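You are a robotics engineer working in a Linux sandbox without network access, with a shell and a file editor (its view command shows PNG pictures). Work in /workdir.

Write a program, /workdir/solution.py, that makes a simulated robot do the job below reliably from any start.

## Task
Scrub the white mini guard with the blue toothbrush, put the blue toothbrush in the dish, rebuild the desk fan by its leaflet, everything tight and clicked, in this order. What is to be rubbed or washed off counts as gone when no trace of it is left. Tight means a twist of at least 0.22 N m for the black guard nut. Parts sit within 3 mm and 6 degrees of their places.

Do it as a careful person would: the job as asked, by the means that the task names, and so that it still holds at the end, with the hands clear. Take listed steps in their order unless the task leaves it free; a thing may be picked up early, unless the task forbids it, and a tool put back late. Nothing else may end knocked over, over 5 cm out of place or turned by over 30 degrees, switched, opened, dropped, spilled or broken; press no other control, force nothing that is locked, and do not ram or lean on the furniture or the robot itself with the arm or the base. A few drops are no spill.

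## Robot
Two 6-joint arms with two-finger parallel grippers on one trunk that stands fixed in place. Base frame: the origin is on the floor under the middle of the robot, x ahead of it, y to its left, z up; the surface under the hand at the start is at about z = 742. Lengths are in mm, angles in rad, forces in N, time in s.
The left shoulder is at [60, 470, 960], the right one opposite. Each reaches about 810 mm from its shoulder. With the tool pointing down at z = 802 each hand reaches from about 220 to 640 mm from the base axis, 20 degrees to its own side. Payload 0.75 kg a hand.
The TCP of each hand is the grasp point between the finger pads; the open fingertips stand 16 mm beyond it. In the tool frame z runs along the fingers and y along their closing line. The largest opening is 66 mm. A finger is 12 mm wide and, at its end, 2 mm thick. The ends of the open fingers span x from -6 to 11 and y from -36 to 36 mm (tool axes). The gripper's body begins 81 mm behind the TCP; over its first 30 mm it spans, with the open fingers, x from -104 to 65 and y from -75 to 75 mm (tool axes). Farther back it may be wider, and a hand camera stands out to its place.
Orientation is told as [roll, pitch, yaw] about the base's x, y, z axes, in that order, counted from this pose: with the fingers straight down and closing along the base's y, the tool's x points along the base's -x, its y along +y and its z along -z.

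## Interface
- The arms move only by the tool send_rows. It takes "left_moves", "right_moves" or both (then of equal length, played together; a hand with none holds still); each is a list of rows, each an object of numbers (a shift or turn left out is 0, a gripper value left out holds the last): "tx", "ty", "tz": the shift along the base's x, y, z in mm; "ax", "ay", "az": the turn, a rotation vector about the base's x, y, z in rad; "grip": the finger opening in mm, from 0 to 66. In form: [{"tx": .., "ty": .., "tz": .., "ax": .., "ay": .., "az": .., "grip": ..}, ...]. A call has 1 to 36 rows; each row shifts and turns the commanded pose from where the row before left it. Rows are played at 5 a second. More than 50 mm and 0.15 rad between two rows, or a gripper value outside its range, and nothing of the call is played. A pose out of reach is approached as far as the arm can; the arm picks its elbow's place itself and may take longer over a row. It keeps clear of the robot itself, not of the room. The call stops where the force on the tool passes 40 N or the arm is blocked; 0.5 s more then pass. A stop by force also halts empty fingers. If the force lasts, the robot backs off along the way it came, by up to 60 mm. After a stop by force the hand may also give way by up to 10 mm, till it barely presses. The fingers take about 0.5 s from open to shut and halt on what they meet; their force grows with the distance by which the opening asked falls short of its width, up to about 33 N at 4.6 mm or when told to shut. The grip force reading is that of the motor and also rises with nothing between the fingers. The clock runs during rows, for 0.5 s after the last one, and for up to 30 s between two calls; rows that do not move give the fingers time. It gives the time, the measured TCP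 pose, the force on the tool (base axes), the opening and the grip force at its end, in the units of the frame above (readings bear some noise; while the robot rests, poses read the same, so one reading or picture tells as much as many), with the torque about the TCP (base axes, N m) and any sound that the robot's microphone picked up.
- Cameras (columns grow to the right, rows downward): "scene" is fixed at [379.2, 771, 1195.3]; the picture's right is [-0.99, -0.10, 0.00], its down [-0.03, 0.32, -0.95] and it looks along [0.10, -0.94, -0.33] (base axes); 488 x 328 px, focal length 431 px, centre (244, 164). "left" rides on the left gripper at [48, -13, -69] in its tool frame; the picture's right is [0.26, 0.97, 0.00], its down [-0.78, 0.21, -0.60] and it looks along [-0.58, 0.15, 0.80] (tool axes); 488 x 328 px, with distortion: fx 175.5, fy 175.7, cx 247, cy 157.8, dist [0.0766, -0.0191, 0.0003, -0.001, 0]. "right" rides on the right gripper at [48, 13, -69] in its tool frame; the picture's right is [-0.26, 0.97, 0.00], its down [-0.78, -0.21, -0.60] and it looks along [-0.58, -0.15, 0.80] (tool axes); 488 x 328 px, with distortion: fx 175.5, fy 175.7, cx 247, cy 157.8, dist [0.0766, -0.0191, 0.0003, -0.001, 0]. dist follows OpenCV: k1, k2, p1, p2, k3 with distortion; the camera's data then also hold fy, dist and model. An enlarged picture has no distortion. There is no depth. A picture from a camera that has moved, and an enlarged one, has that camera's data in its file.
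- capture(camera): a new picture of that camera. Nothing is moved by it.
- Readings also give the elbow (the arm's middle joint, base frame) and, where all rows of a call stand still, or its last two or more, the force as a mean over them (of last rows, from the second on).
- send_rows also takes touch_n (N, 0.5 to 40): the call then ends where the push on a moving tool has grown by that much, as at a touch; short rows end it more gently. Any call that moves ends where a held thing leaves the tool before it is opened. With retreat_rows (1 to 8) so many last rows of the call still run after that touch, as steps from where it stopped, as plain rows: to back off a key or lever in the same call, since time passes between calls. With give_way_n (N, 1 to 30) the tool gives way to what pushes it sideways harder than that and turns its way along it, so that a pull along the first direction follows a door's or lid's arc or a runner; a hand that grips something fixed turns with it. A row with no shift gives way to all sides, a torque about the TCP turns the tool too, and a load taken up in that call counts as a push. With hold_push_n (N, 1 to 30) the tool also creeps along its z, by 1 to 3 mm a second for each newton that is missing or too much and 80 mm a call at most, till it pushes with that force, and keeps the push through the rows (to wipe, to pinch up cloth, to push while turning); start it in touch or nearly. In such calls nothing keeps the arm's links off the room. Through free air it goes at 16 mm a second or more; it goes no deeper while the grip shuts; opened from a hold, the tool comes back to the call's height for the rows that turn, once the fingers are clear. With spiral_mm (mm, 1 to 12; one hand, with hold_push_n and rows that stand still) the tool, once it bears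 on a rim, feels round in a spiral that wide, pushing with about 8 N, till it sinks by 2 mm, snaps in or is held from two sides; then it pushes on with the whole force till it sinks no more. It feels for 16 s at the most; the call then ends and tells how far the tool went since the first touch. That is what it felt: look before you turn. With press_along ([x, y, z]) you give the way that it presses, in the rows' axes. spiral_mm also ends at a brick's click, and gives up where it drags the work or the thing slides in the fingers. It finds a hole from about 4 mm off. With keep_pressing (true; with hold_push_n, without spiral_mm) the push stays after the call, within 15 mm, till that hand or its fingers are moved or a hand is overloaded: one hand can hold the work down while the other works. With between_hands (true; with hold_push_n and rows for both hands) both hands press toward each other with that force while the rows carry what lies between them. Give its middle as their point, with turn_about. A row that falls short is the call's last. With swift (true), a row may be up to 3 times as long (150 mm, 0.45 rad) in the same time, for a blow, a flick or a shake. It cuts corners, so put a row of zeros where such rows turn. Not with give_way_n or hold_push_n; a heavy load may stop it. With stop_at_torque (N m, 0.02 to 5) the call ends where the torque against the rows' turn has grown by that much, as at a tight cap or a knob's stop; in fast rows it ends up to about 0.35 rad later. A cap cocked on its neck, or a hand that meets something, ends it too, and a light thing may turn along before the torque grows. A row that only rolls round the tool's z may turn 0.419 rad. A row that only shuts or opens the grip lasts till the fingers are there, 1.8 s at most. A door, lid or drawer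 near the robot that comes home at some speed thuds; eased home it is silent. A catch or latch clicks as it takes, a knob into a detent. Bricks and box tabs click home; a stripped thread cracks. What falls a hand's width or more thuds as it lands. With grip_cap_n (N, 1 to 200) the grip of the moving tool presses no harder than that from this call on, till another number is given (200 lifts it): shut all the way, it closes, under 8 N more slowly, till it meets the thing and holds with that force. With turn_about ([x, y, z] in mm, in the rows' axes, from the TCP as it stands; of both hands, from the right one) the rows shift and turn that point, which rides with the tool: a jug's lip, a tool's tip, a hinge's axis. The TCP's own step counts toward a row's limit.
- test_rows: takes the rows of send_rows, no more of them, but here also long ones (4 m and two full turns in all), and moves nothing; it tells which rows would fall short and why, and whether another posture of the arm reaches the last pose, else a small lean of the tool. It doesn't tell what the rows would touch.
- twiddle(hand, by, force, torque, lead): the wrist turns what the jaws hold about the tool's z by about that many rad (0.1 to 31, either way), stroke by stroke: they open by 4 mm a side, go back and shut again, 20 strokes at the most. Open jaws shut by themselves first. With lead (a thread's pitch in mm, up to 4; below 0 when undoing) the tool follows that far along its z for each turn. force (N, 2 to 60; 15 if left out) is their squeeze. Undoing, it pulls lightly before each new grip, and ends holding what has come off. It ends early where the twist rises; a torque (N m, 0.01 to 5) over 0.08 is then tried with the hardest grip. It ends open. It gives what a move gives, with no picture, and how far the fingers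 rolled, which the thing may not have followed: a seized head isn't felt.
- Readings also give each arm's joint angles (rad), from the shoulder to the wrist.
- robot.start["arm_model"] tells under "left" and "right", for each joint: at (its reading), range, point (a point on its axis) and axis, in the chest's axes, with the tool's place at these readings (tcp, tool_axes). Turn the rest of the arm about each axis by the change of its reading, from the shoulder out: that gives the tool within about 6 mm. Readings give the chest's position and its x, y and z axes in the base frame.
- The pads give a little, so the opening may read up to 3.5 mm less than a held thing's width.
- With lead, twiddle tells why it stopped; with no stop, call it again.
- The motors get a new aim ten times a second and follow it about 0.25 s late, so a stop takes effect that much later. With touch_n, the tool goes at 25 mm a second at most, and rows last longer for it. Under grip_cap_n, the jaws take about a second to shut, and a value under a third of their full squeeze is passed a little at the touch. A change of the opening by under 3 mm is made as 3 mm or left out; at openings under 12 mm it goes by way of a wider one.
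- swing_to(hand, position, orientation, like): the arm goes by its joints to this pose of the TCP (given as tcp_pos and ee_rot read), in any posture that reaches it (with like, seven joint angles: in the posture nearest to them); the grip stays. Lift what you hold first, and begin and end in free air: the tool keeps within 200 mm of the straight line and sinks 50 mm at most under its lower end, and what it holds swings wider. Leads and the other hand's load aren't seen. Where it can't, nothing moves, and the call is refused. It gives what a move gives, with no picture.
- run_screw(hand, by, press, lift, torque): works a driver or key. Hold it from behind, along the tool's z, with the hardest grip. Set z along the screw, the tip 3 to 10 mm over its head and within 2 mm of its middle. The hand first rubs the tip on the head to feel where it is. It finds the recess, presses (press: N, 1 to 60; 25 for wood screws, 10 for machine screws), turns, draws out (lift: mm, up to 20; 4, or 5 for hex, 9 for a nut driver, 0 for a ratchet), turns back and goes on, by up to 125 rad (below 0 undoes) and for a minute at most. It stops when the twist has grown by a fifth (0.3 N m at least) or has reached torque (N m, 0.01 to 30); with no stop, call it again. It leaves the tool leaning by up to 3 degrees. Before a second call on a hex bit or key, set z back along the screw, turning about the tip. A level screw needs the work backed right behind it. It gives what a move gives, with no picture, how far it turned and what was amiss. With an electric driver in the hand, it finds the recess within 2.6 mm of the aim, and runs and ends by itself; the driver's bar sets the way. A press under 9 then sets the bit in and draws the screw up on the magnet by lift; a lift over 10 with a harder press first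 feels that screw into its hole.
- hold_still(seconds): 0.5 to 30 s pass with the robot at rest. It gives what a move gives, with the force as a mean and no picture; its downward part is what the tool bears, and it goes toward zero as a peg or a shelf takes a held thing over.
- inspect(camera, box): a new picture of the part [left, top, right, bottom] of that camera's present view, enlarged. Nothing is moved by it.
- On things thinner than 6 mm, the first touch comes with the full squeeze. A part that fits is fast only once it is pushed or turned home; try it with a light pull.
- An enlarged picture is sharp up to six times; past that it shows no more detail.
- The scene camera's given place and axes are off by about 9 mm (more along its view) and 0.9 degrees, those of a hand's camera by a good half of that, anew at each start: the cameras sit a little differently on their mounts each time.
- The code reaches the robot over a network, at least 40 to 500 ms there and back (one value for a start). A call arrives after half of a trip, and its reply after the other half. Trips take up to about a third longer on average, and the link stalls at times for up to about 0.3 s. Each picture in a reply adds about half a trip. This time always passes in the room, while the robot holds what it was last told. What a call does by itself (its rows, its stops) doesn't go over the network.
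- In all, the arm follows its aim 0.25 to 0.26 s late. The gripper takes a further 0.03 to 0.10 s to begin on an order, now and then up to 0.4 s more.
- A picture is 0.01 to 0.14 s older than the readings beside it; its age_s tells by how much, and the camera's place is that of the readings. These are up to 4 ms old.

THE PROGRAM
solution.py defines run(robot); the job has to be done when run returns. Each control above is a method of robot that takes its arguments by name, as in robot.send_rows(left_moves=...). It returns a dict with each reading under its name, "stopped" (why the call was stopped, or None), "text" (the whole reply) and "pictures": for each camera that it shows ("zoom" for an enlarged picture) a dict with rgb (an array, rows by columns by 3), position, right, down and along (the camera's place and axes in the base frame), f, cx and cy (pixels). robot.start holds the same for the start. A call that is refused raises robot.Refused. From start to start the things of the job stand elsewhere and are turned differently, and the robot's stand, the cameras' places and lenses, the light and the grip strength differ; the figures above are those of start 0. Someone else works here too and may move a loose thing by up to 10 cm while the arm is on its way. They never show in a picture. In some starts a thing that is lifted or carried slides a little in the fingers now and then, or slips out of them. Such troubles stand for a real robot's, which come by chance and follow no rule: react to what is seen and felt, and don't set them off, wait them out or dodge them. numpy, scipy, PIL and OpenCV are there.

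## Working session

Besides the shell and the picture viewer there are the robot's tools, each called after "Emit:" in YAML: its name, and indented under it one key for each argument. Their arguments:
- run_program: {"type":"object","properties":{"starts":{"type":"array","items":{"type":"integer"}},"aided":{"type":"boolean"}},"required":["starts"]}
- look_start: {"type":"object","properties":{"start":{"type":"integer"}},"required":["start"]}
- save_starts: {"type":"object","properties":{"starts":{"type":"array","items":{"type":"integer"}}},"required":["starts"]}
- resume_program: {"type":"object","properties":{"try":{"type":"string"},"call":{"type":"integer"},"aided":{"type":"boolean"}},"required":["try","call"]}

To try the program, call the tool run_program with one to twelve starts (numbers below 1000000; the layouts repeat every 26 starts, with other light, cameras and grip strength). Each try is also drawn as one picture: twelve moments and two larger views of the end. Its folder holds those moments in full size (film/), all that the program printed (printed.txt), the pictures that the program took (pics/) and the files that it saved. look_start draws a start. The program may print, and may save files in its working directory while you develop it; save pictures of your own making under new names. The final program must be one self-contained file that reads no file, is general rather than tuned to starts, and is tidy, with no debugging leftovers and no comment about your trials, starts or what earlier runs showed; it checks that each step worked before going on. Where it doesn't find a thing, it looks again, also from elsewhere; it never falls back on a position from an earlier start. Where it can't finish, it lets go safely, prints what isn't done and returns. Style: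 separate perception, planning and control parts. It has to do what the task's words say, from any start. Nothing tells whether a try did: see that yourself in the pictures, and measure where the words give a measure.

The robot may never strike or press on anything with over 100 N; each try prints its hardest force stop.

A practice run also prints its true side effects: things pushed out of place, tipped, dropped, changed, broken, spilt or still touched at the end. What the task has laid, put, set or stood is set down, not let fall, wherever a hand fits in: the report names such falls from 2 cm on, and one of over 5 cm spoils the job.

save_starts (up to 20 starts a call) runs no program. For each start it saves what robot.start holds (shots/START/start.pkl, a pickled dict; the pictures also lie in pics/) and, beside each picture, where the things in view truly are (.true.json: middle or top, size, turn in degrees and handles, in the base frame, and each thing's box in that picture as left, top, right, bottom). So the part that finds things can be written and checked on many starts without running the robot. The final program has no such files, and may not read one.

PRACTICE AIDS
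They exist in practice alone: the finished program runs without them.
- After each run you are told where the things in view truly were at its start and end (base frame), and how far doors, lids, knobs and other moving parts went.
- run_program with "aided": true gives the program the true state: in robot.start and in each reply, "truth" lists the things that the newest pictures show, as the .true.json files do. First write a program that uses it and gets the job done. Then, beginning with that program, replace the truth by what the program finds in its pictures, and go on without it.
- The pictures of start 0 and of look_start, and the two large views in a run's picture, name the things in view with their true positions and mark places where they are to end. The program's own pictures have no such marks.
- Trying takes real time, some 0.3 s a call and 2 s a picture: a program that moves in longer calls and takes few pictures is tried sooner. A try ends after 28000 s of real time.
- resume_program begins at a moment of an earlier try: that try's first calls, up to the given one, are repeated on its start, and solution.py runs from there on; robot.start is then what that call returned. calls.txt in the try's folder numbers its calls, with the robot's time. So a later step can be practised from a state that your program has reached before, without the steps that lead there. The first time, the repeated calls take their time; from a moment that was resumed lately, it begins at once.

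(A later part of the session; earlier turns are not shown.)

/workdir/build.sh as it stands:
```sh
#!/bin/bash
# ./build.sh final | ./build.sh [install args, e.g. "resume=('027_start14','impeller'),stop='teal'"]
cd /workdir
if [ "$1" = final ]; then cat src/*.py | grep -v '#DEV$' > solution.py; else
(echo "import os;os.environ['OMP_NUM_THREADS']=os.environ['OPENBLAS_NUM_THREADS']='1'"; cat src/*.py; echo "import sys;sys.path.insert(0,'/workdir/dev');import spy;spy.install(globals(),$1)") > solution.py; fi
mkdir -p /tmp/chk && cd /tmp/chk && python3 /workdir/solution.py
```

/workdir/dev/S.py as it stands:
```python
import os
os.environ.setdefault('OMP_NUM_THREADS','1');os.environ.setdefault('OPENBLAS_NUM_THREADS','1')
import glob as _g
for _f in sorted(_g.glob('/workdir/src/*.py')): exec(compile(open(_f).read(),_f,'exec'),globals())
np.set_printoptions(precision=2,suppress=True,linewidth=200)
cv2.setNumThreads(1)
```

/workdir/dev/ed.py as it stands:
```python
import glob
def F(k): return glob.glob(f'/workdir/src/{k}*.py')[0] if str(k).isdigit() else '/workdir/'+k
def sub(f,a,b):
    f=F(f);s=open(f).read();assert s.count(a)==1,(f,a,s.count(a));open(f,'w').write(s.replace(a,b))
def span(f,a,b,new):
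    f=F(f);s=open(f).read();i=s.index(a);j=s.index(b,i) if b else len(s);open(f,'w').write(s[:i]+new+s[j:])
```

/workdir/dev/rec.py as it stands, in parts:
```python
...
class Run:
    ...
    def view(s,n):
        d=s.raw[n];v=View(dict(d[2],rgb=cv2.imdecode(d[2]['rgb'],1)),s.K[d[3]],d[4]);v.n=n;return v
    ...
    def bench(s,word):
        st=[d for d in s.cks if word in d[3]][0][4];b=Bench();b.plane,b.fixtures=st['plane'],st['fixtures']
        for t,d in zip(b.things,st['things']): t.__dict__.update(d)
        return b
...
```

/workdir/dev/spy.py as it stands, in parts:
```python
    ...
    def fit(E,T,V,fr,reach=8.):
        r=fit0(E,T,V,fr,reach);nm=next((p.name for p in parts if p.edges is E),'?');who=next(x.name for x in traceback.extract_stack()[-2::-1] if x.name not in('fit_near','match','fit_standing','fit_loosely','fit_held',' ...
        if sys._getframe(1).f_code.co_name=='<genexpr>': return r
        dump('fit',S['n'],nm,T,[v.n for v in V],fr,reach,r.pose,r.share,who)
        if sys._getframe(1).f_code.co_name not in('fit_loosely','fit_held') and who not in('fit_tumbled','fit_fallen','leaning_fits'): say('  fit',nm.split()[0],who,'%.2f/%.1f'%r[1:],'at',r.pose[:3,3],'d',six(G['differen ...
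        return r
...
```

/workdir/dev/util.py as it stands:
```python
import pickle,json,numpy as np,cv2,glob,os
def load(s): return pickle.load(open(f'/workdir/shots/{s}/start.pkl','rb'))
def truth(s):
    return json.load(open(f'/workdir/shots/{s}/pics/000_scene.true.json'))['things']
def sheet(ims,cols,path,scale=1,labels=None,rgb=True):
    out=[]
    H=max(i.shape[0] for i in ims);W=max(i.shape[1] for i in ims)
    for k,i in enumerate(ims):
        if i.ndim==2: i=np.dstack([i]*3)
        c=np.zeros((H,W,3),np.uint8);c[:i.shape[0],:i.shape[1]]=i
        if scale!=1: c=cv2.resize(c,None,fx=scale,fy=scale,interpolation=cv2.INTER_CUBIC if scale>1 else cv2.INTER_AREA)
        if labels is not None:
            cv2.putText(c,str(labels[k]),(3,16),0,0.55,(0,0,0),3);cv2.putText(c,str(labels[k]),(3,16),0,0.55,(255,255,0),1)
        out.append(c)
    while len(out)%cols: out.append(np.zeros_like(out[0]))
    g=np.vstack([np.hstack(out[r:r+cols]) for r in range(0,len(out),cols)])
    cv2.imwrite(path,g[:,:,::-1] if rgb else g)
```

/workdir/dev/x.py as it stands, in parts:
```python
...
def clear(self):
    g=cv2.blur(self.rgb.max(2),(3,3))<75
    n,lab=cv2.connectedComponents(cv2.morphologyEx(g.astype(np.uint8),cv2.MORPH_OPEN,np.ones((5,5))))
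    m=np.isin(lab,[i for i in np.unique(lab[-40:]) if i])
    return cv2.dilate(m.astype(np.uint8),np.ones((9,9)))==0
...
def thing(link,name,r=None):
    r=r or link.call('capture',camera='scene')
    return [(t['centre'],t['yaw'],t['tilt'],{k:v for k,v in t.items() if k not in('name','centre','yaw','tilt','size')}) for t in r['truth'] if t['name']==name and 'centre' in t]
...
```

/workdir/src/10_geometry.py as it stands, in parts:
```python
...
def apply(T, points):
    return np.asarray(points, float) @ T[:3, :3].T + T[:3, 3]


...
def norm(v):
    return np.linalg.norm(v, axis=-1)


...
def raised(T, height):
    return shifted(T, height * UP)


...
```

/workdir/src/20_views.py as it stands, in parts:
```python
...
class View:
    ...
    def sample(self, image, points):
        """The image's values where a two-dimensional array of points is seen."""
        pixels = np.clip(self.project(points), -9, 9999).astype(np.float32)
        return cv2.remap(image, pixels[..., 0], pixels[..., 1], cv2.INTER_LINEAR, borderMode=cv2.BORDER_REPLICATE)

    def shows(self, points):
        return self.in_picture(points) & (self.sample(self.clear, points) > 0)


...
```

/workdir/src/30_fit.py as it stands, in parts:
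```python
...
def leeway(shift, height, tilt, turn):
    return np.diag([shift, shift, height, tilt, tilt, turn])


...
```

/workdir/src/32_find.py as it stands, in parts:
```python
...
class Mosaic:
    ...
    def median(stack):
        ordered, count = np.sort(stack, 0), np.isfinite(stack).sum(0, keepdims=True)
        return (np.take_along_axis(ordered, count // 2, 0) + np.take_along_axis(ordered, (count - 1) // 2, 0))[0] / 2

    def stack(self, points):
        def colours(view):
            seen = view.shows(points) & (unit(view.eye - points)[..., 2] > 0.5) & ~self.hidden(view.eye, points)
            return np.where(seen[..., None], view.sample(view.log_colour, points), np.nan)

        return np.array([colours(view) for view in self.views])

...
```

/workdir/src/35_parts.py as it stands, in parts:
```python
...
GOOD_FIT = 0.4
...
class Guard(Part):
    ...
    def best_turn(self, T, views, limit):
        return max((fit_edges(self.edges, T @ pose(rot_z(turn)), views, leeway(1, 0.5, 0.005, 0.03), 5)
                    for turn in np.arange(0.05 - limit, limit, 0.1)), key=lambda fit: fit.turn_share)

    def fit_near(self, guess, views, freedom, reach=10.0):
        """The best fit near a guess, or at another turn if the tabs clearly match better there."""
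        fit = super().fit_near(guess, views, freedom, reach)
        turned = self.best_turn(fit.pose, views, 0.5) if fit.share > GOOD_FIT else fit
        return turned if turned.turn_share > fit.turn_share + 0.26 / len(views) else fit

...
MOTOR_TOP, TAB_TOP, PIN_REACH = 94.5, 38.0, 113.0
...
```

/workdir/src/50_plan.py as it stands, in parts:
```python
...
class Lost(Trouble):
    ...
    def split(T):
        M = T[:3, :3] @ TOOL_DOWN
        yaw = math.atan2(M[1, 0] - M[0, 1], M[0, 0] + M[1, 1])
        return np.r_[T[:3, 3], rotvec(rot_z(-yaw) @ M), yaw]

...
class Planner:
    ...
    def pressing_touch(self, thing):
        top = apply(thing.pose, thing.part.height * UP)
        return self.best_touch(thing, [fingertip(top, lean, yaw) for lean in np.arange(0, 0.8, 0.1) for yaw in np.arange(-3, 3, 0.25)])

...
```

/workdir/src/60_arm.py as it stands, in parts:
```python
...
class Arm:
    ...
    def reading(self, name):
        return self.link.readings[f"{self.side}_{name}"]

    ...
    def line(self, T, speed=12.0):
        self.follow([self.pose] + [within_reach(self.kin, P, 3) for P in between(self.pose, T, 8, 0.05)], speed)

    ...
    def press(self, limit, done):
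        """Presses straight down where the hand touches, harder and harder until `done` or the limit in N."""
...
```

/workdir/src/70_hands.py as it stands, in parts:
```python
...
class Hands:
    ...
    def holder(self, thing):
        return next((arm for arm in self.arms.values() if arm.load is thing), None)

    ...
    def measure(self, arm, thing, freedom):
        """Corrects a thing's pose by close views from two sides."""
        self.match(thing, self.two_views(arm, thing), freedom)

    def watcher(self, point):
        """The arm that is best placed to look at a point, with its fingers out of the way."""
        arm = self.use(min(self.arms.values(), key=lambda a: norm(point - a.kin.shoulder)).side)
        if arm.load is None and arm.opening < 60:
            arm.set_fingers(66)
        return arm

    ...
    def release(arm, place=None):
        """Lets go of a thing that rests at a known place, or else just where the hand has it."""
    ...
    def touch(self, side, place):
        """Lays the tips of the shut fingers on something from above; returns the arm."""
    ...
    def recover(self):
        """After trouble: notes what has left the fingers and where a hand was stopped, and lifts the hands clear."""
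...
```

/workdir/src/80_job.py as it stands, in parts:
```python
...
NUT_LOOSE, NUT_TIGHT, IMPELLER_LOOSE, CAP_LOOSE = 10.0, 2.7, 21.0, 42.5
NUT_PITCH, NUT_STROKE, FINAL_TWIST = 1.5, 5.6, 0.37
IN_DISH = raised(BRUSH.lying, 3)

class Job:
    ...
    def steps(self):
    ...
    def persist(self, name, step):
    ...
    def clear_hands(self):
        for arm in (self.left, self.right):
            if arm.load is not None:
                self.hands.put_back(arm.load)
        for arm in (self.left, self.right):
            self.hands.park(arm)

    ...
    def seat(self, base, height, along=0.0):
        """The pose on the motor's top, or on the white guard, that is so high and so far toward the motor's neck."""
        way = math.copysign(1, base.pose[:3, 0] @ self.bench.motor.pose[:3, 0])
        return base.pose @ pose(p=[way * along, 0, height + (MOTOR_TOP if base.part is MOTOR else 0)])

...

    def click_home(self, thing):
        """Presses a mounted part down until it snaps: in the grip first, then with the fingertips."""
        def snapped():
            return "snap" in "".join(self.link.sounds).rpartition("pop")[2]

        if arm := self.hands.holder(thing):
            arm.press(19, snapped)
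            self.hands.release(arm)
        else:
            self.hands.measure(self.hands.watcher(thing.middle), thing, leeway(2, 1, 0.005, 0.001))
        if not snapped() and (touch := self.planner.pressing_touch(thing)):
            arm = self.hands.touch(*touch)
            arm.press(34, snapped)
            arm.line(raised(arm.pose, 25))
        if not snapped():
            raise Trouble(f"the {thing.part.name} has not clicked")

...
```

```bash
cd /workdir; awk '$1>=794 && $1<=1021' runs/071_start212/trace.txt | grep -v "fit orange p\|fit orange t" | cut -c1-150 | head -90; echo; awk '$1>=709 && $1<=837' runs/071_start205/trace.txt | cut -c1-150 | grep -v "reach\|settle"
```

```text
794 1377   fit teal measure 0.78/0.6 at [443.3 -50.4 877. ] d -0.1 0.0 0.6 /-5 13 -2
794 1377 ===== click the far rim cap on cpu 103
794 1377 pick orange rim cap left cost 17 lean 0.45 [677.2 307.9 744.6] -> [324.4 153.4 743.7]
805 1397   settle 1 0.3 -0.5 -0.5 /-0 -2 -3
806 1398   took 14.7
807 1399 set_down
812 1408   held orange 1.00 at [325.  152.4 766.4] d -0.2 -1.4 -0.4 /17 -11 -5
818 1415   relax release [325.6 153.6 767.9] [-1.3, 1.5, 0.9] -0.07
821 1419 pick orange rim cap right cost 9 lean 0.60 [324.4 153.4 743.7] -> [555.8 -52.6 882. ]
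833 1438   settle 1 0.2 -0.5 -1.1 /-3 -2 -6
834 1440   took 14.7
835 1441 fit_on
841 1450   held orange 1.00 at [556.9 -52.  905.7] d 1.0 0.3 -0.0 /2 -13 -2
847 1456   settle 5 -0.7 -0.6 -0.2 /-2 -1 2
849 1459   descend True 0.8 -0.3 0.7 /1 -4 -2 [1.2, 1.1, 3.4]
850 1459   held orange 0.74 at [557.  -52.7 882.6] d 0.3 0.2 -0.1 /5 7 -3
857 1466   relax press [554.1 -53.  903.9] [3.1, 2.6, 21.3] -0.05
858 1467   relax release [553.3 -53.3 905. ] [-1.6, -1.4, -1.0] 0.07
861 1471 touch
871 1483   settle 4 0.0 -0.2 0.8 /-1 -3 -0
883 1494   relax press [554.5 -55.3 915.1] [6.2, 5.6, 34.8] 0.02
885 1497 !! Trying to click the far rim cap on: the orange rim cap has not clicked.
885 1497 recover
895 1509   fit orange measure 1.00/0.4 at [555.8 -52.6 882.9] d -1.0 0.2 -0.1 /-1 0 -0
895 1509 touch
903 1518   settle 3 -0.1 -0.6 0.1 /-3 -1 -1
915 1530   relax press [553.9 -54.  915.1] [7.1, 7.0, 35.2] 0.0
917 1532 !! Trying to click the far rim cap on: the orange rim cap has not clicked.
917 1532 recover
927 1543   fit orange measure 1.00/0.4 at [556.2 -52.3 882.3] d 0.4 0.2 -0.5 /-1 0 -0
927 1543 touch
940 1558   settle 8 -0.8 -0.2 -0.9 /-6 7 -1
952 1569   relax press [553.8 -53.9 915.6] [5.5, 3.9, 34.5] 0.01
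954 1572 !! Trying to click the far rim cap on: the orange rim cap has not clicked.
954 1572 recover
964 1583   fit orange measure 1.00/0.4 at [555.8 -52.7 882.7] d -0.3 -0.4 0.4 /-1 -0 -0
964 1583 touch
975 1595   settle 6 0.3 -0.6 0.8 /-1 -4 3
987 1607   relax press [553.9 -54.9 915. ] [8.3, 5.9, 34.5] 0.0
989 1609 !! Trying to click the far rim cap on: the orange rim cap has not clicked.
989 1609 recover
999 1620   fit orange measure 1.00/0.4 at [555.9 -52.4 882.7] d 0.1 0.3 0.0 /-1 0 -0
999 1620 touch
1007 1630   settle 3 0.3 0.2 0.9 /3 -1 -1
1019 1642   relax press [554.4 -54.1 915.3] [6.3, 5.8, 35.1] 0.0
1020 1643 ** send_rows None snap
1021 1644 ===== click the near rim cap on cpu 106
1021 1644 pick orange rim cap left cost 7 lean 0.60 [516.1 313.7 744.4] -> [329.8 -49.  881.4]

709 1152 ===== mount the teal guard cpu 57
709 1152 pick teal front guard right cost 9 lean 0.69 [ 672.1 -110.3  736.7] -> [442.2 -95.7 872.2]
714 1158   fit teal pick 0.69/0.5 at [ 671.5 -110.9  737.5] d -0.5 -0.6 0.7 /-0 -3 -1
717 1161   fit teal take 0.64/0.6 at [ 670.5 -110.8  737.6] d -1.0 0.1 0.1 /3 0 -8
720 1166   took 36.4
721 1167 fit_on
728 1179   held teal 0.57 at [441.4 -94.7 901.4] d 0.3 -0.4 -0.1 /-5 3 -15
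736 1190   descend True 1.1 -1.6 7.9 /4 -3 1 [-1.4, -1.3, 8.4]
737 1190   held teal 0.49 at [441.4 -96.7 879.6] d -2.1 0.3 -0.5 /45 81 -58
739 1194   held teal 0.52 at [444.6 -96.1 898.9] d 2.4 -1.7 0.5 /-56 -79 -2
745 1203    feel [-0.1  0.2 15.4] [-0.5, 2.0, 13.1]
746 1206    feel [ 0.5  0.3 15.4] [-0.1, 0.3, 3.8]
747 1209   descend False -0.6 -0.6 15.6 /15 -7 -1 [-0.9, -2.7, 0.6]
749 1210   held teal 0.57 at [440.4 -95.  901.5] d -0.1 0.1 1.0 /-16 -13 -107
755 1220   descend True -0.2 0.6 0.4 /2 -2 0 [-0.2, 0.9, 2.9]
756 1220   held teal 0.56 at [443.1 -94.3 872.3] d -0.2 -0.2 -0.3 /-6 -10 -0
756 1220   relax release [440.1 -91.8 924.9] [-0.2, 0.9, 2.9] -0.15
765 1234   fit teal measure 0.71/0.2 at [443.5 -95.  872.3] d 0.4 -0.7 -0.0 /1 8 -18
765 1234 !! Trying to mount the teal guard: the teal front guard does not sit in its place.
765 1234 recover
767 1236 pick teal front guard right cost 0 lean 0.29 [443.6 -95.  872.2] -> [442.2 -95.7 872.2]
771 1240   fit teal pick 0.88/0.8 at [443.2 -95.3 872.5] d -0.3 -0.3 0.3 /-2 1 -5
774 1243   fit teal take 0.76/0.4 at [443.3 -95.5 872.7] d 0.1 -0.2 0.2 /1 -2 -0
777 1251   took 36.0
778 1252 fit_on
783 1258   held teal 0.82 at [441.2 -95.9 903.4] d 0.0 -0.2 0.0 /-1 -2 2
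790 1266   descend True 0.5 -0.1 1.5 /1 -5 -3 [0.2, 0.3, 3.1]
791 1266   held teal 0.86 at [442.8 -95.7 873.1] d -0.1 0.1 -0.6 /-0 1 -1
791 1266   relax release [445.  -93.9 926.7] [0.2, 0.3, 3.1] -0.05
800 1278   fit teal measure 0.71/0.2 at [443.2 -95.3 871.9] d 0.4 0.4 -1.2 /-4 2 -1
800 1278 !! Trying to mount the teal guard: the teal front guard does not sit in its place.
800 1278 recover
802 1280 pick teal front guard right cost 0 lean 0.29 [443.3 -95.2 871.8] -> [442.2 -95.7 872.2]
806 1284   fit teal pick 0.87/0.9 at [442.8 -95.3 872.5] d -0.5 -0.1 0.7 /4 -1 6
809 1287   fit teal take 0.73/0.4 at [442.6 -95.5 872.5] d -0.2 -0.2 -0.0 /-1 -2 0
815 1294   took 36.0
816 1295 fit_on
821 1300   held teal 0.90 at [441.8 -96.6 904.9] d 0.3 0.3 1.3 /-11 0 1
827 1307   descend True 0.3 0.0 1.1 /0 -0 -1 [-0.2, 0.1, 3.1]
828 1307   held teal 0.87 at [442.5 -96.2 873.5] d 0.0 -0.5 0.1 /2 -0 3
828 1307   relax release [444.6 -93.4 926.5] [-0.2, 0.1, 3.1] -0.11
837 1319   fit teal measure 0.78/0.6 at [442.7 -95.6 872.2] d 0.2 0.6 -1.3 /-5 -0 -7
837 1319 ===== click the far rim cap on cpu 73
837 1319 pick orange rim cap right cost 6 lean 0.45 [ 562.7 -244.3  737.4] -> [555.2 -95.7 875.6]
```

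```bash
cd /workdir; sed -n 60,265p src/60_arm.py
```

```text
        self.command = None
        self.adrift = True
        self.lead = np.zeros(6)
        self.load = None
        self.grasp = None

    def reading(self, name):
        return self.link.readings[f"{self.side}_{name}"]

    @property
    def read_pose(self):
        return pose(Rotation.from_euler("xyz", self.reading("ee_rot")).as_matrix() @ TOOL_DOWN, self.reading("tcp_pos"))

    @property
    def joints(self):
        return self.kin.joints(self.read_pose) + self.kin.joint_error

    @property
    def pose(self):
        return self.kin.forward(self.joints)

    @property
    def opening(self):
        return self.reading("gripper_width")

    @property
    def has_lost_load(self):
        return self.load is not None and self.opening < 0.4 * self.load.part.width

    @property
    def points(self):
        """Points on the hand and on what it holds, in the tool frame."""
        points = hand_points(round(self.opening))
        return points if self.load is None else np.vstack([points, apply(inverse(self.grasp), outline(self.load.part.solids))])

    def sag_and_band(self, q):
        """Middle and half width of the range by which a joint's aim leads it without moving it."""
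        tool, points, axes = self.kin.chain(q)
        masses = (0.8 * (points[1] + 0.7 * (points[2] - points[1])) + 0.75 * (points[2] + 0.62 * (points[3] - points[2]))
                  + 0.85 * (points[3] + 75 * tool[:3, 2]) - 2.4 * points[1])
        torque = np.cross(masses, -9.81 * UP) @ axes[1] / 1000
        return np.array([0, -2.8 * torque, -6, 0, 0, 0]) / 1000, np.array([2, 2 * abs(torque) + 0.5, 8, 3, 4, 2]) / 1000

    def anchor(self):
        """Gives the arm an aim that is known to the program, where it stands."""
        q = self.kin.joints(self.read_pose)
        aim = self.kin.forward(q + self.sag_and_band(q)[0])
        self.link.call("swing_to", hand=self.side, position=aim[:3, 3].tolist(), like=list(self.reading("joint angles")),
                       orientation=Rotation.from_matrix(aim[:3, :3] @ TOOL_DOWN).as_euler("xyz").tolist())
        self.command, self.adrift = aim, False

    def note_command(self, aim, stopped):
        """After a stop the arm's aim is only roughly known, until it is anchored again."""
        self.command = self.read_pose if stopped else aim
        self.adrift = self.adrift or bool(stopped)

    def review_command(self):
        """Near its full reach the robot leaves part of a stretch undone; in free air the elbow shows how much."""
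        q, aim, wrist = self.kin.joints(self.read_pose), self.kin.joints(self.command), self.kin.wrist(self.command)
        sag, band = self.sag_and_band(q)
        aim[2] = q[2] + sag[2] + np.clip(aim[2] - q[2] - sag[2], -1.4 * band[2], 1.4 * band[2])
        if norm(wrist) > 560:
            self.command = shifted(self.command, wrist * (norm(self.kin.wrist(self.kin.forward(aim))) / norm(wrist) - 1))

    def aims(self, joint_path):
        """Commanded poses that take the arm through these true joint angles."""
        out, before = [], self.joints
        for q in joint_path:
            sag, band = self.sag_and_band(q)
            self.lead = np.clip(self.lead + (q - before) / 0.001, -1, 1)
            out.append(self.kin.forward(q - self.kin.joint_error + sag + 0.7 * band * self.lead))
            before = q
        return out

    def rows(self, aims):
        out, before = [], self.command
        for aim in aims:
            for T in between(before, aim, 48.0, 0.145):
                step = as_played(difference(T, before))
                before = nudged(before, step)
                out.append((before, as_row(step)))
        return out

    def send(self, aims, rest=0):
        if self.has_lost_load:
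            raise Trouble(f"the {self.load.part.name} has slipped out of the fingers")
        stopped = self.link.play({self: aims}, rest)
        if stopped:
            raise Trouble(f"the {self.side} hand was stopped: {stopped}")

    def follow(self, path, speed):
        """Goes along closely spaced poses, at `speed` mm a row."""
        joints = np.array([self.kin.joints(T) for T in path])
        if np.abs(np.diff(joints, axis=0)).max() > 1.2:
            raise Trouble(f"the {self.side} wrist would have to flip")
        steps = np.maximum(norm(np.diff([T[:3, 3] for T in path], axis=0)), 230 * np.abs(np.diff(joints, axis=0)).max(1))
        way = np.r_[0, np.cumsum(steps)]
        stations = way[-1] * eased(math.ceil(way[-1] / speed) + 1)
        self.send(self.aims(np.column_stack([np.interp(stations, way, q) for q in joints.T])))
        if not is_near(self.pose, path[-1], 45):
            self.adrift = True
            raise Trouble(f"the {self.side} hand has fallen short")

    def line(self, T, speed=12.0):
        self.follow([self.pose] + [within_reach(self.kin, P, 3) for P in between(self.pose, T, 8, 0.05)], speed)

    def settle(self, T, tolerance=0.5):
        """Eases the hand onto a pose nearby, against its joints' friction; the height matters least."""
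        scale = np.array([1, 1, 0.5, 60, 60, 60])
        for slack in tolerance * np.linspace(1, 2.8, 12):
            if not is_near(T, self.pose, 28):
                raise Trouble(f"the {self.side} hand has not got to its place")
            self.review_command()
            error = difference(T, self.pose)
            if norm((error * scale)[:3]) < slack and norm(error[3:]) < 0.024 * slack:
                return
            q = self.joints
            sag, band = self.sag_and_band(q)
            J = self.kin.jacobian(q) * scale[:, None]
            damping = np.diag([120, 60, 60, 10, 10, 10]) * (1.0 if norm((error * scale)[:3]) < 2.5 else 0.2)
            step = np.linalg.solve(J.T @ J + damping ** 2, J.T @ (error * scale))
            lead = self.kin.joints(self.command) + self.kin.joint_error - q - sag
            way = np.sign(step) * (np.abs(step) * norm(J.T) > 0.15)
            lead = np.where(way != 0, way * np.clip(way * lead + 0.08 * band, 0.55 * band, 2 * band) + step, 0.7 * lead)
            self.lead = np.clip(lead / band, -1, 1)
            self.send([self.kin.forward(q + sag + lead - self.kin.joint_error)])

    def reach(self, T, speed=8.0, tolerance=0.5):
        self.line(T, speed)
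        self.settle(within_reach(self.kin, T, 4.5), tolerance)

    def circle(self, T, radius):
        """Aims the hand once round a pose, on a level circle."""
        poses = [shifted(T, radius * way) for way in spokes(10)] + [T]
        self.send(self.aims([self.kin.joints(within_reach(self.kin, P, 3)) for P in poses]))

    def relax(self):
        """Takes the push off whatever the hand bears on."""
        self.lead[:] = 0
        self.send(self.aims([self.joints]))

    def yielding(self):
        """How far the joints' aims must lead for each newton with which the fingertips are to press down."""
        return self.kin.jacobian(self.joints, apply(self.pose, [0, 0, 14]))[2] / -1000 / self.STIFFNESS

    def press(self, limit, done):
        """Presses straight down where the hand touches, harder and harder until `done` or the limit in N."""
        start = self.pose
        self.line(raised(start, -4), 3)
        pushed, lowered = self.yielding(), self.kin.joints(raised(self.pose, -1)) - self.joints
        aim = self.kin.joints(self.command)
        for force in np.arange(3, 1.4 * limit, 3):
            felt = self.reading("ft_force")
            if done() or felt[2] > limit or norm(felt) > 35 or norm(difference(self.pose, start)[:3]) > 5:
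                break
            self.send([self.kin.forward(aim + force * (0.65 * pushed + 0.43 * lowered))])
        self.relax()

    def roll(self, angle, step, **options):
        """Turns the hand about its fingers' axis; returns why that was stopped, or None."""
        count = math.ceil(abs(angle) / step) or 1
        twist = as_played(np.r_[0, 0, 0, angle / count * self.command[:3, 2]])
        stopped = self.link.call("send_rows", **{f"{self.side}_moves": [as_row(twist)] * count}, **options)["stopped"]
        self.note_command(nudged(self.command, count * twist), stopped)
        return stopped

    def set_fingers(self, opening, force=200):
        rows = [{"grip": float(opening)}] + [{}] * (1 if opening else 2)
        reply = self.link.call("send_rows", **{f"{self.side}_moves": rows}, grip_cap_n=force)
        self.note_command(self.command, reply["stopped"])

    def pause(self):
        self.link.call("hold_still", seconds=0.5)

    def come_to_rest(self):
        try:
            self.anchor()
        except Trouble:
            self.pause()

    def picture(self):
        return View(self.link.call("capture", camera=self.side)["pictures"][self.side], self.kin, self.opening)

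    def enlarged(self, box):
        return View(self.link.call("inspect", camera=self.side, box=box)["pictures"]["zoom"], self.kin, self.opening)

    def close_up(self, point, radius):
        """An enlarged picture of what lies within the radius of a point."""
        ahead = apply(inverse(self.pose @ self.kin.mount), point)
        across = unit(np.cross([0, 1, 0], ahead))
        down = unit(np.cross(ahead, across))
        pixels = self.lens.project(ahead + radius * np.array([across, -across, down, -down]))
        low = np.clip(pixels.min(0), 0, self.lens.size - 60)
        high = np.clip(pixels.max(0), low + 55, self.lens.size)
        return self.enlarged([int(v) for v in (*low, *high)])


def as_played(twist):
    """A row's twist, rounded as the robot rounds it."""
    return np.r_[twist[:3].round(1), twist[3:].round(4)]


def as_row(twist):
    return dict(zip(("tx", "ty", "tz", "ax", "ay", "az"), twist.tolist()))
```

```bash
cd /workdir/dev; W=400 C=4 python3 rec.py 071_start205 749 756 765 771 783 800 806 821 837; cd ..; for f in runs/0{57,58,62,69,71}_*/trace.txt; do echo -n "$(echo $f | cut -c6-8,15-17): "; grep "relax press" $f | sed 's/.*\] \[//; s/\].*//' | awk -F, '{printf "%d ", $3}'; echo -n " | "; done
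```

```text
057110: 19 22 18 20 26  | 057113: 17 11 21  | 057114: 19 24 11 12  | 057115: 19 27 18 15  | 057116: 19 23 15 21  | 057117: 20 24 18 16  | 057118: 19 26 15 11  | 057137: 21 21 1 12  | 058119: 19 21 19 19 14  | 058120: 18 20 19 20  | 058122: 20 26 12 20 26  | 058123: 21 20 20 23 20  | 058126: 22 26 18 15  | 058127: 19 15 17  | 058128: 20 12 20  | 058129: 22 24 16 16  | 058136: 21 13 10  | 062156: 20 21 20 18  | 062157: 19 23 15 13  | 062159: 19 21 15 19  | 062160:  | 062161: 19 23 20 19  | 062164: 20 29 11 15  | 062173: 20 20 19  | 062176: 17 19 18  | 062177: 21 25 21 11  | 069192: 22 18 19  | 069193: 18 22 19  | 069194: 19 24 19 11  | 069195: 20 26 8 21  | 069196: 19 25 20 13  | 069197: 16 9 22 23  | 069198: 22 14 14  | 069199: 21 18 21 20  | 069200: 20 22 15 17  | 069201: 17 13  | 069202: 22 25 19 28 18  | 069203: 22 21 15 16  | 071204: 19 22 16 15  | 071205: 19 23 15 19  | 071206: 19 27 18 19  | 071207: 20 12 14  | 071208: 20 21 18 21  | 071209: 19 23 12 19  | 071212: 19 22 21 34 35 34 34 35 19  | 071213: 23 26 13 16  | 071214: 19 16 21  | 071215: 23 19 23 19  | 071216: 20 26 20 14  | 071217: 19 20 15 19  | 
```

View /workdir/v/a.png

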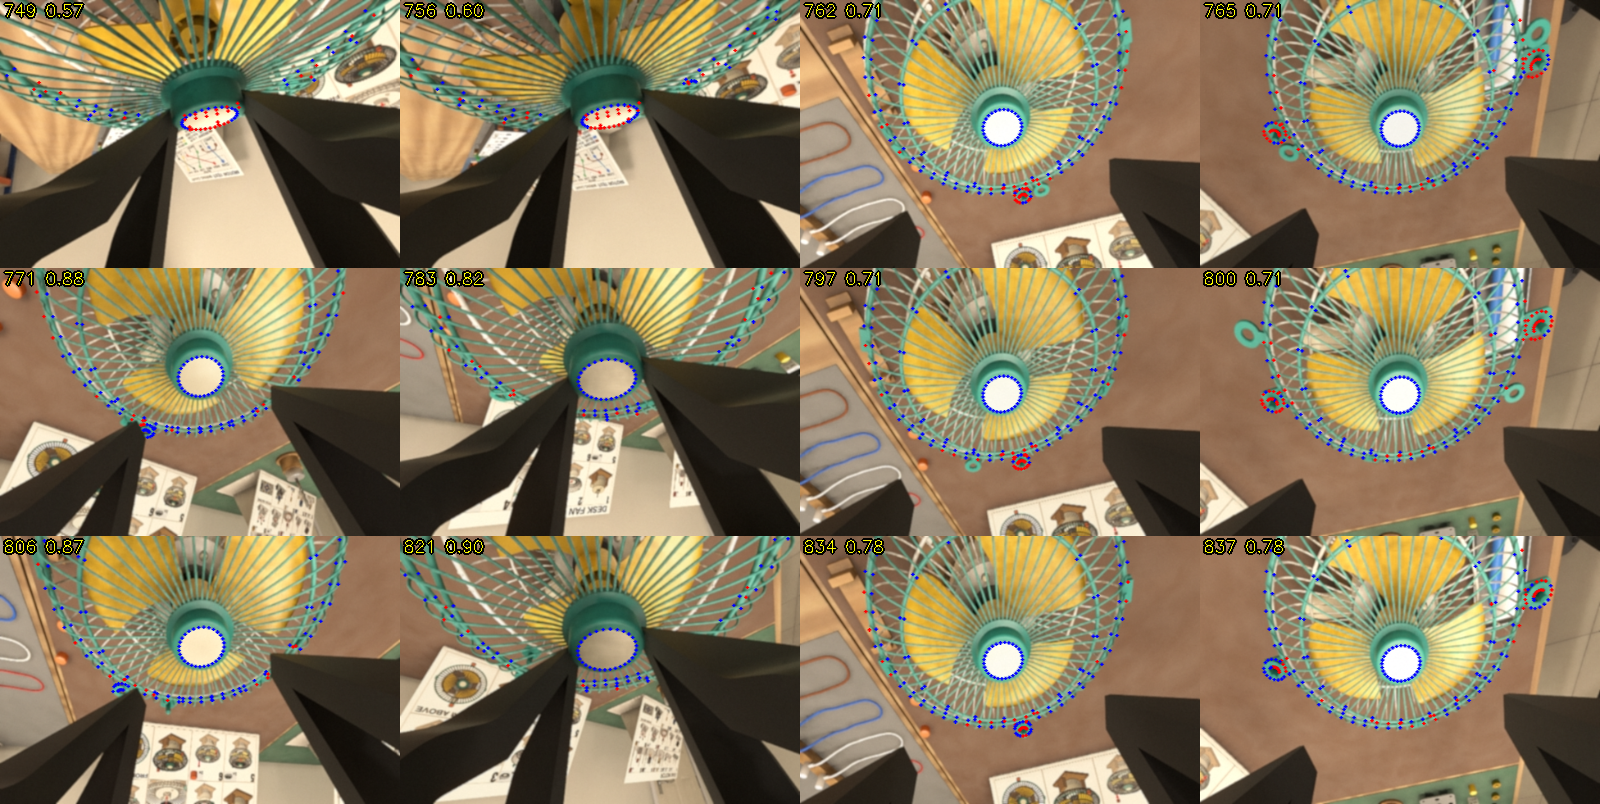

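```bash
cd /workdir/dev; cat > /tmp/e.py <<'E'
from ed import *
sub(35,'''        turned = self.best_turn(fit.pose, views, 0.5) if fit.share > GOOD_FIT else fit
''','''        limit = math.pi / 2 if len(views) > 1 and fit.turn_share < 0.55 else 0.5
        turned = self.best_turn(fit.pose, views, limit) if fit.share > GOOD_FIT else fit
''')
sub(60,'''        for force in np.arange(3, 1.4 * limit, 3):
            felt = self.reading("ft_force")
            if done() or felt[2] > limit or norm(felt) > 35 or''','''        for force in np.arange(step, 1.4 * limit, step):
            felt = self.reading("ft_force")
            if done() or felt[2] > limit or norm(felt) > max(35, limit) or''')
sub(60,"def press(self, limit, done):","def press(self, done, limit, step=3):")
span(80,'''    def click_home(self, thing):''','''        if not snapped():
            raise''','''    def click_home(self, thing):
        """Presses a mounted part down until it snaps: in the grip first, then with the fingertips, and harder the next time."""
        def snapped():
            return "snap" in "".join(self.link.sounds).rpartition("pop")[2]

        if holder := self.hands.holder(thing):
            holder.press(snapped, 19)
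            self.hands.release(holder)
        else:
            self.hands.measure(self.hands.watcher(thing.middle), thing, leeway(2, 1, 0.005, 0.001))
        if not snapped() and (touch := self.planner.pressing_touch(thing)):
            arm = self.hands.touch(*touch)
            arm.press(snapped, *(FIRM_PRESS if holder else HARD_PRESS))
            arm.line(raised(arm.pose, 25))
''')
sub(80,"IN_DISH = raised","FIRM_PRESS, HARD_PRESS = (34, 3), (45, 7)\nIN_DISH = raised")
E
python3 - < /tmp/e.py; cat e3.py; grep -n "exp" spy.py; sed -n 1,58p ../src/60_arm.py
```

```text
name,step=job.steps()[0]
(job.bench.white if 'white' in name else job.bench.teal).lost=True
job.TRIES=3
job.persist(name,step)
4:def install(G,resume=None,stop=None,exp=None,troubles=4,drops=None,skip=(),tries=None):
12:        if S['tr']>=troubles and not exp: raise SystemExit
42:        r=fit0(E,T,V,fr,reach);nm=next((p.name for p in parts if p.edges is E),'?');who=next(x.name for x in traceback.extract_stack()[-2::-1] if x.name not in('fit_near','match','fit_standing','fit_loosely','fit_held','<genexpr>','<listcomp>'))
43:        if sys._getframe(1).f_code.co_name=='<genexpr>': return r
97:            if exp: exec(compile(open('/workdir/dev/'+exp).read(),exp,'exec'),dict(G,job=job,S=S,D=D if resume else None,six=six))
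# ======================================================================
# Control: the arms
# ======================================================================

class Link:
    """The robot, its newest readings and the sounds that it has heard."""

    MAX_ROWS = 36

    def __init__(self, robot):
        self.robot = robot
        self.readings = robot.start
        self.sounds = []

    def call(self, name, **arguments):
        try:
            reply = getattr(self.robot, name)(**arguments)
        except self.robot.Refused as refusal:
            raise Trouble(f"the robot refused {name}: {refusal}") from refusal
        if "left_tcp_pos" in reply:
            self.readings = reply
        if reply.get("heard"):
            self.sounds.append(str(reply["heard"]))
        return reply

    def play(self, aims, rest=0, **options):
        """Sends each arm through its commanded poses; returns why that was stopped, or None."""
        rows = {arm: arm.rows(poses) for arm, poses in aims.items()}
        count = max(map(len, rows.values())) + rest
        for queue in rows.values():
            queue += [(queue[-1][0], {})] * (count - len(queue))
        for first in range(0, count, self.MAX_ROWS):
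            batch = {arm: queue[first:first + self.MAX_ROWS] for arm, queue in rows.items()}
            moves = {f"{arm.side}_moves": [row for _, row in queue] for arm, queue in batch.items()}
            stopped = self.call("send_rows", **moves, **options)["stopped"]
            for arm, queue in batch.items():
                arm.note_command(queue[-1][0], stopped)
            if stopped:
                return stopped
        return None


def eased(count):
    """Shares of a way, one for each row, that start and end gently."""
    u = (np.arange(count) + 1) / count
    return 0.4 * u + 0.6 * u * u * (3 - 2 * u)


class Arm:
    """Moves one hand in true poses, making up for its joints' sag and friction."""

    STIFFNESS = np.array([43.0, 265.0, 227.0, 78.0, 37.0, 10.4])
    STEADY_BOX = [70, 0, 418, 234]

    def __init__(self, link, side):
        self.link, self.side = link, side
        self.kin = Kinematics(side)
        self.lens = Lens(link.robot.start["pictures"][side])
```

```bash
cd /workdir/dev; cat > e5.py <<'E'
name,step=job.steps()[0]
cap=job.bench.caps[0];cap.pose=job.seat(job.bench.white,CAP_LOOSE,PIN_REACH);cap.mounted=True
job.persist(name,step)
job.persist(*job.steps()[1])
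job.link.sounds.clear();job.TRIES=2
job.persist(*job.steps()[1])
job.hands.recover();job.clear_hands()
E
cd ..; ./build.sh "resume=('071_start212','far rim'),exp='e5.py'"
```

```text
(no output)
```

Emit:
resume_program:
  try: "071_start212"
  call: 885

```text
start 212: the program ran to its end; ended at 1647 s after 119 calls; force stops 2, the hardest at 46 N; side effects: none; picture: runs/072_start212/film.png
truly, at the start (base frame, mm): blue toothbrush middle [527.0, -200.0, 759.0], turned 179.0 degrees; white mini guard middle [430.0, 225.0, 769.0], turned -91.0 degrees; dish top [325.0, -71.0, 746.0], turned -90.0 degrees; teal front guard middle [662.0, -58.0, 765.0], turned 179.0 degrees; black guard nut middle [607.0, 334.0, 749.0], turned -54.0 degrees; yellow impeller middle [658.0, 193.0, 762.0], turned 97.0 degrees; orange rim cap middle [455.0, 91.0, 750.0], turned -166.0 degrees; orange rim cap middle [675.0, 315.0, 750.0], turned -115.0 degrees; dish middle [325.0, -71.0, 748.0], turned -90.0 degrees; brush rest middle [498.0, -199.0, 752.0], turned -91.0 degrees; brass thumb nut middle [315.0, 400.0, 749.0], turned 90.0 degrees; yellow shaft cap middle [368.0, 401.0, 753.0], turned 90.0 degrees
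truly, at the end (base frame, mm): blue toothbrush middle [332.0, -68.0, 752.0], turned 86.0 degrees; white mini guard middle [445.0, -47.0, 864.0], turned 90.0 degrees; dish top [325.0, -71.0, 746.0], turned -90.0 degrees; teal front guard middle [446.0, -46.0, 898.0], turned -90.0 degrees; black guard nut middle [445.0, -46.0, 846.0], turned -82.0 degrees; yellow impeller middle [449.0, -44.0, 877.0], turned 69.0 degrees; orange rim cap middle [332.0, -46.0, 887.0], turned -167.0 degrees; orange rim cap middle [558.0, -47.0, 887.0], turned 74.0 degrees; brass thumb nut middle [315.0, 452.0, 749.0], turned 90.0 degrees; brass thumb nut middle [315.0, 400.0, 749.0], turned 90.0 degrees; brass thumb nut middle [315.0, 504.0, 749.0], turned 90.0 degrees; white thermal fuse middle [368.0, 456.0, 754.0], turned -90.0 degrees; yellow shaft cap middle [368.0, 401.0, 753.0], turned 90.0 degrees; black capacitor middle [377.0, 518.0, 757.0], turned -90.0 degrees; brass thumb nut middle [315.0, 556.0, 749.0], turned 90.0 degrees; brown plug middle [475.0, -429.0, 770.0], turned 90.0 degrees
```

```bash
cd /workdir; grep -v "settle\|fit orange [pt]" runs/072_start212/trace.txt | cut -c1-200
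```

```text
794 0 cal 0.00 [ 26.5   3.8 -10.9 -35.4  -3.4 -79.1  -0.2   1.6   2.6] [-15.9   1.   -7.1   5.8  50.6  35.4   3.5   3.2   6.8]
797 1500 ===== click the far rim cap on cpu 1
805 1509   fit orange measure 1.00/0.4 at [556.1 -52.5 882.3] d 0.3 0.1 0.3 /-1 -0 -0
805 1509 touch
819 1525 ** send_rows None snap
819 1525   relax press [554.4 -54.5 915.2] [6.9, 6.2, 30.3] -0.02
821 1527 ===== click the near rim cap on cpu 1
821 1527 pick orange rim cap left cost 7 lean 0.60 [516.1 313.7 744.4] -> [329.8 -49.  881.4]
834 1546   took 15.0
835 1546 fit_on
841 1556   held orange 1.00 at [329.  -50.6 905. ] d 0.5 0.1 -0.1 /-4 9 2
848 1565   descend True -0.0 -0.2 1.0 /-9 -2 3 [0.8, -1.5, 1.5]
849 1565   held orange 0.89 at [330.3 -49.7 880.9] d 0.4 -0.2 -0.4 /-2 -0 1
855 1571 ** send_rows None snap
855 1571   relax press [326.  -49.1 903.3] [-2.5, 3.9, 19.2] -0.05
856 1572   relax release [325.6 -49.2 903.4] [-0.1, -1.1, 2.2] -0.05
859 1575 ===== click the near rim cap on cpu 2
868 1591   fit orange measure 1.00/0.4 at [329.9 -49.1 880.2] d -0.3 0.6 0.5 /0 0 -0
868 1591 touch
880 1606 ** send_rows stopped in row 1 (right hand): the force on the tool passed its limit at 46 N (the readings are from after the stop); the commanded pose is now the measured one None
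880 1606 !! Trying to click the near rim cap on: the right hand was stopped: stopped in row 1 (right hand): the force on the tool passed its limit at 46 N (the readings are from after the stop); the c
880 1606 recover
890 1619   fit orange measure 1.00/0.4 at [329.9 -49.1 880.4] d -0.1 -0.0 0.2 /0 1 -0
890 1619 touch
908 1639 ** send_rows stopped in row 1 (right hand): the force on the tool passed its limit at 45 N (the readings are from after the stop); the commanded pose is now the measured one None
908 1639 !! Trying to click the near rim cap on: the right hand was stopped: stopped in row 1 (right hand): the force on the tool passed its limit at 45 N (the readings are from after the stop); the c
908 1639 recover
```

```bash
cd /workdir/dev; cat an54.py; python3 an54.py 071
```

```text
"""first and last dust picture of runs"""
from rec import *
import re
ims=[];L=[]
for d in sorted(glob.glob(f'/workdir/runs/{sys.argv[1]}_*')):
    r=os.path.basename(d);ns=[int(l.split()[0]) for l in open(d+'/trace.txt') if ' dust ' in l];R=Run(r)
    for n in ([ns[0]] if not ims else [])+[ns[-1]]:
        f=[f for f in R.fits if f[1]<n and f[9]=='look_for_dust'][-1];v=R.view(n);g=np.linspace(-85,85,320)
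        P=apply(f[7],np.stack(np.meshgrid(g,g,[4.]),-1)[:,:,0]);ims.append(v.sample(v.rgb,P));L.append(f'{r[9:]}:{n}')
sheet(ims,5,'/workdir/v/a.png',labels=L)
```

View /workdir/v/a.png

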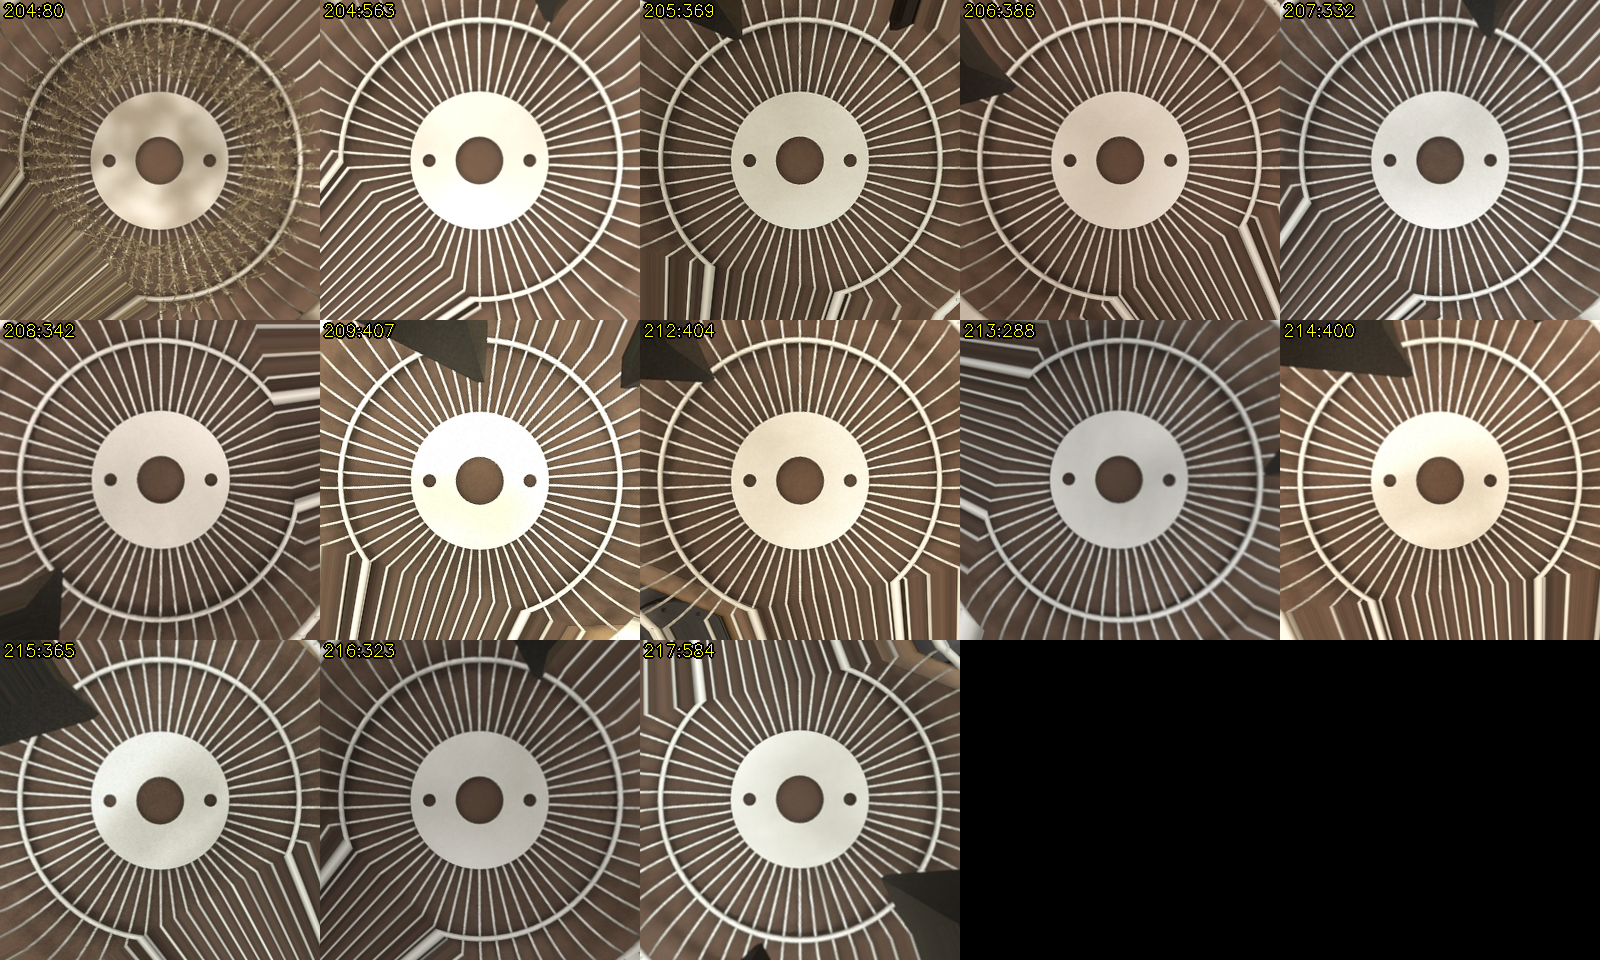

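```bash
cd /workdir/dev; cat > an81.py <<'E'
"""how much of the hub's first stain pattern each dust picture still shows"""
from rec import *
ims=[];L=[]
g=np.linspace(-38,38,150);X,Y=np.meshgrid(g,g);rr=np.hypot(X,Y);M=(rr>16)&(rr<33)&(np.hypot(abs(X)-27,Y)>7)
for d in sorted(glob.glob(f'/workdir/runs/{sys.argv[1]}_*')):
    r=os.path.basename(d);ls=[l for l in open(d+'/trace.txt') if ' dust ' in l];R=Run(r);s='';ref=None
    for l in ls:
        n=int(l.split()[0]);f=[f for f in R.fits if f[1]<n and f[9]=='look_for_dust'][-1];v=R.view(n)
        P=apply(f[7],np.stack([X,Y,2+0*X],-1));I=v.sample(v.log_colour,P);m=M&v.shows(P);B=I[...,2]
        if ref is None: ref=B;m0=m
        cs=[]
        for a,mm in((ref,m&m0),(ref[::-1,::-1],m&m0[::-1,::-1])):
            A=np.column_stack([a[mm],np.ones(mm.sum()),X[mm],Y[mm],X[mm]**2,Y[mm]**2,(X*Y)[mm]]);cs.append(np.linalg.lstsq(A,B[mm],rcond=None)[0][0])
        s+=' %.2f'%max(cs)
        if l in(ls[0],ls[-1]):
            im=np.clip(128+(B-np.median(B[m]))*(400 if l==ls[0] else 2000),0,255).astype(np.uint8);ims.append(np.dstack([im]*3));L.append(f'{r[9:]}:{n}')
    print(r,s)
sheet(ims,8,'/workdir/v/a.png',labels=L)
E
python3 an81.py 071; grep " dust " ../runs/071_start214/trace.txt ../runs/071_start213/trace.txt | cut -d: -f2 | cut -c1-120
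```

```text
071_start204  1.00 0.52 0.43 0.41 0.41 0.29 0.19 0.47 0.01
071_start205  1.00 0.51 0.45 0.26 0.01
071_start206  1.00 0.45 0.43 0.37 0.23 0.02
071_start207  1.00 0.45 0.41 0.30 0.02
071_start208  1.00 0.52 0.17 0.16 0.03
071_start209  1.00 0.73 0.42 0.26 0.24 0.17 0.15 0.36 0.01 0.06
071_start212  1.00 0.53 0.44 0.34 0.03
071_start213  1.00 0.50 0.35 0.18 0.07
071_start214  1.00 0.44 0.39 0.25 0.28 0.29 0.28 0.03 0.09
071_start215  1.00 0.41 0.19 0.23 0.16 0.02 0.02
071_start216  1.00 0.42 0.32 0.22 0.04
071_start217  1.00 0.54 0.49 0.19 0.01
107 130   dust cacbbcccdb9adbdccbcfdbccccdccedcadbccbcdccebccbdabc??daddcdf
196 334   dust 34bccccdcdbaccbbcbdfdbdccbdbc3333332233333333333333333333323
237 401   dust 339becbdafccdbccdcdfdc533233334333333433343333?????333333333
241 405   dust 439abcccbebbccdcdcefcb63333343433333233333332323323322223?22
279 472   dust 32accdcedfbcccc832223333333333434333343333343323443323343333
354 590   dust 33bdcebed332333333333443343333333??????333333333433333333333
358 594   dust 33cfbecdd333333342433333323333332222232322333332332222332223
396 661   dust 3322222333323333333444333322332????2332332333323332322333222
400 664   dust 333333333333433333333333333333333323232334333333333223333333
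80 107   dust ccaccadbbdcdccb99b9c99a98aa9deb7aaabbbbbb8a9baabbebacbbacbcb
158 283   dust babda7233333333333333333222223237caaabcb99a99babbddbbbc9baab
204 379   dust bbaca82323222222333233333323334332333332323227aaab9accc9aa9b
243 450   dust ac8b893333222332222322222223333333333333343332232222bbdacbb9
288 544   dust 342233333323333333333333333332222222333433333333334334333333
```

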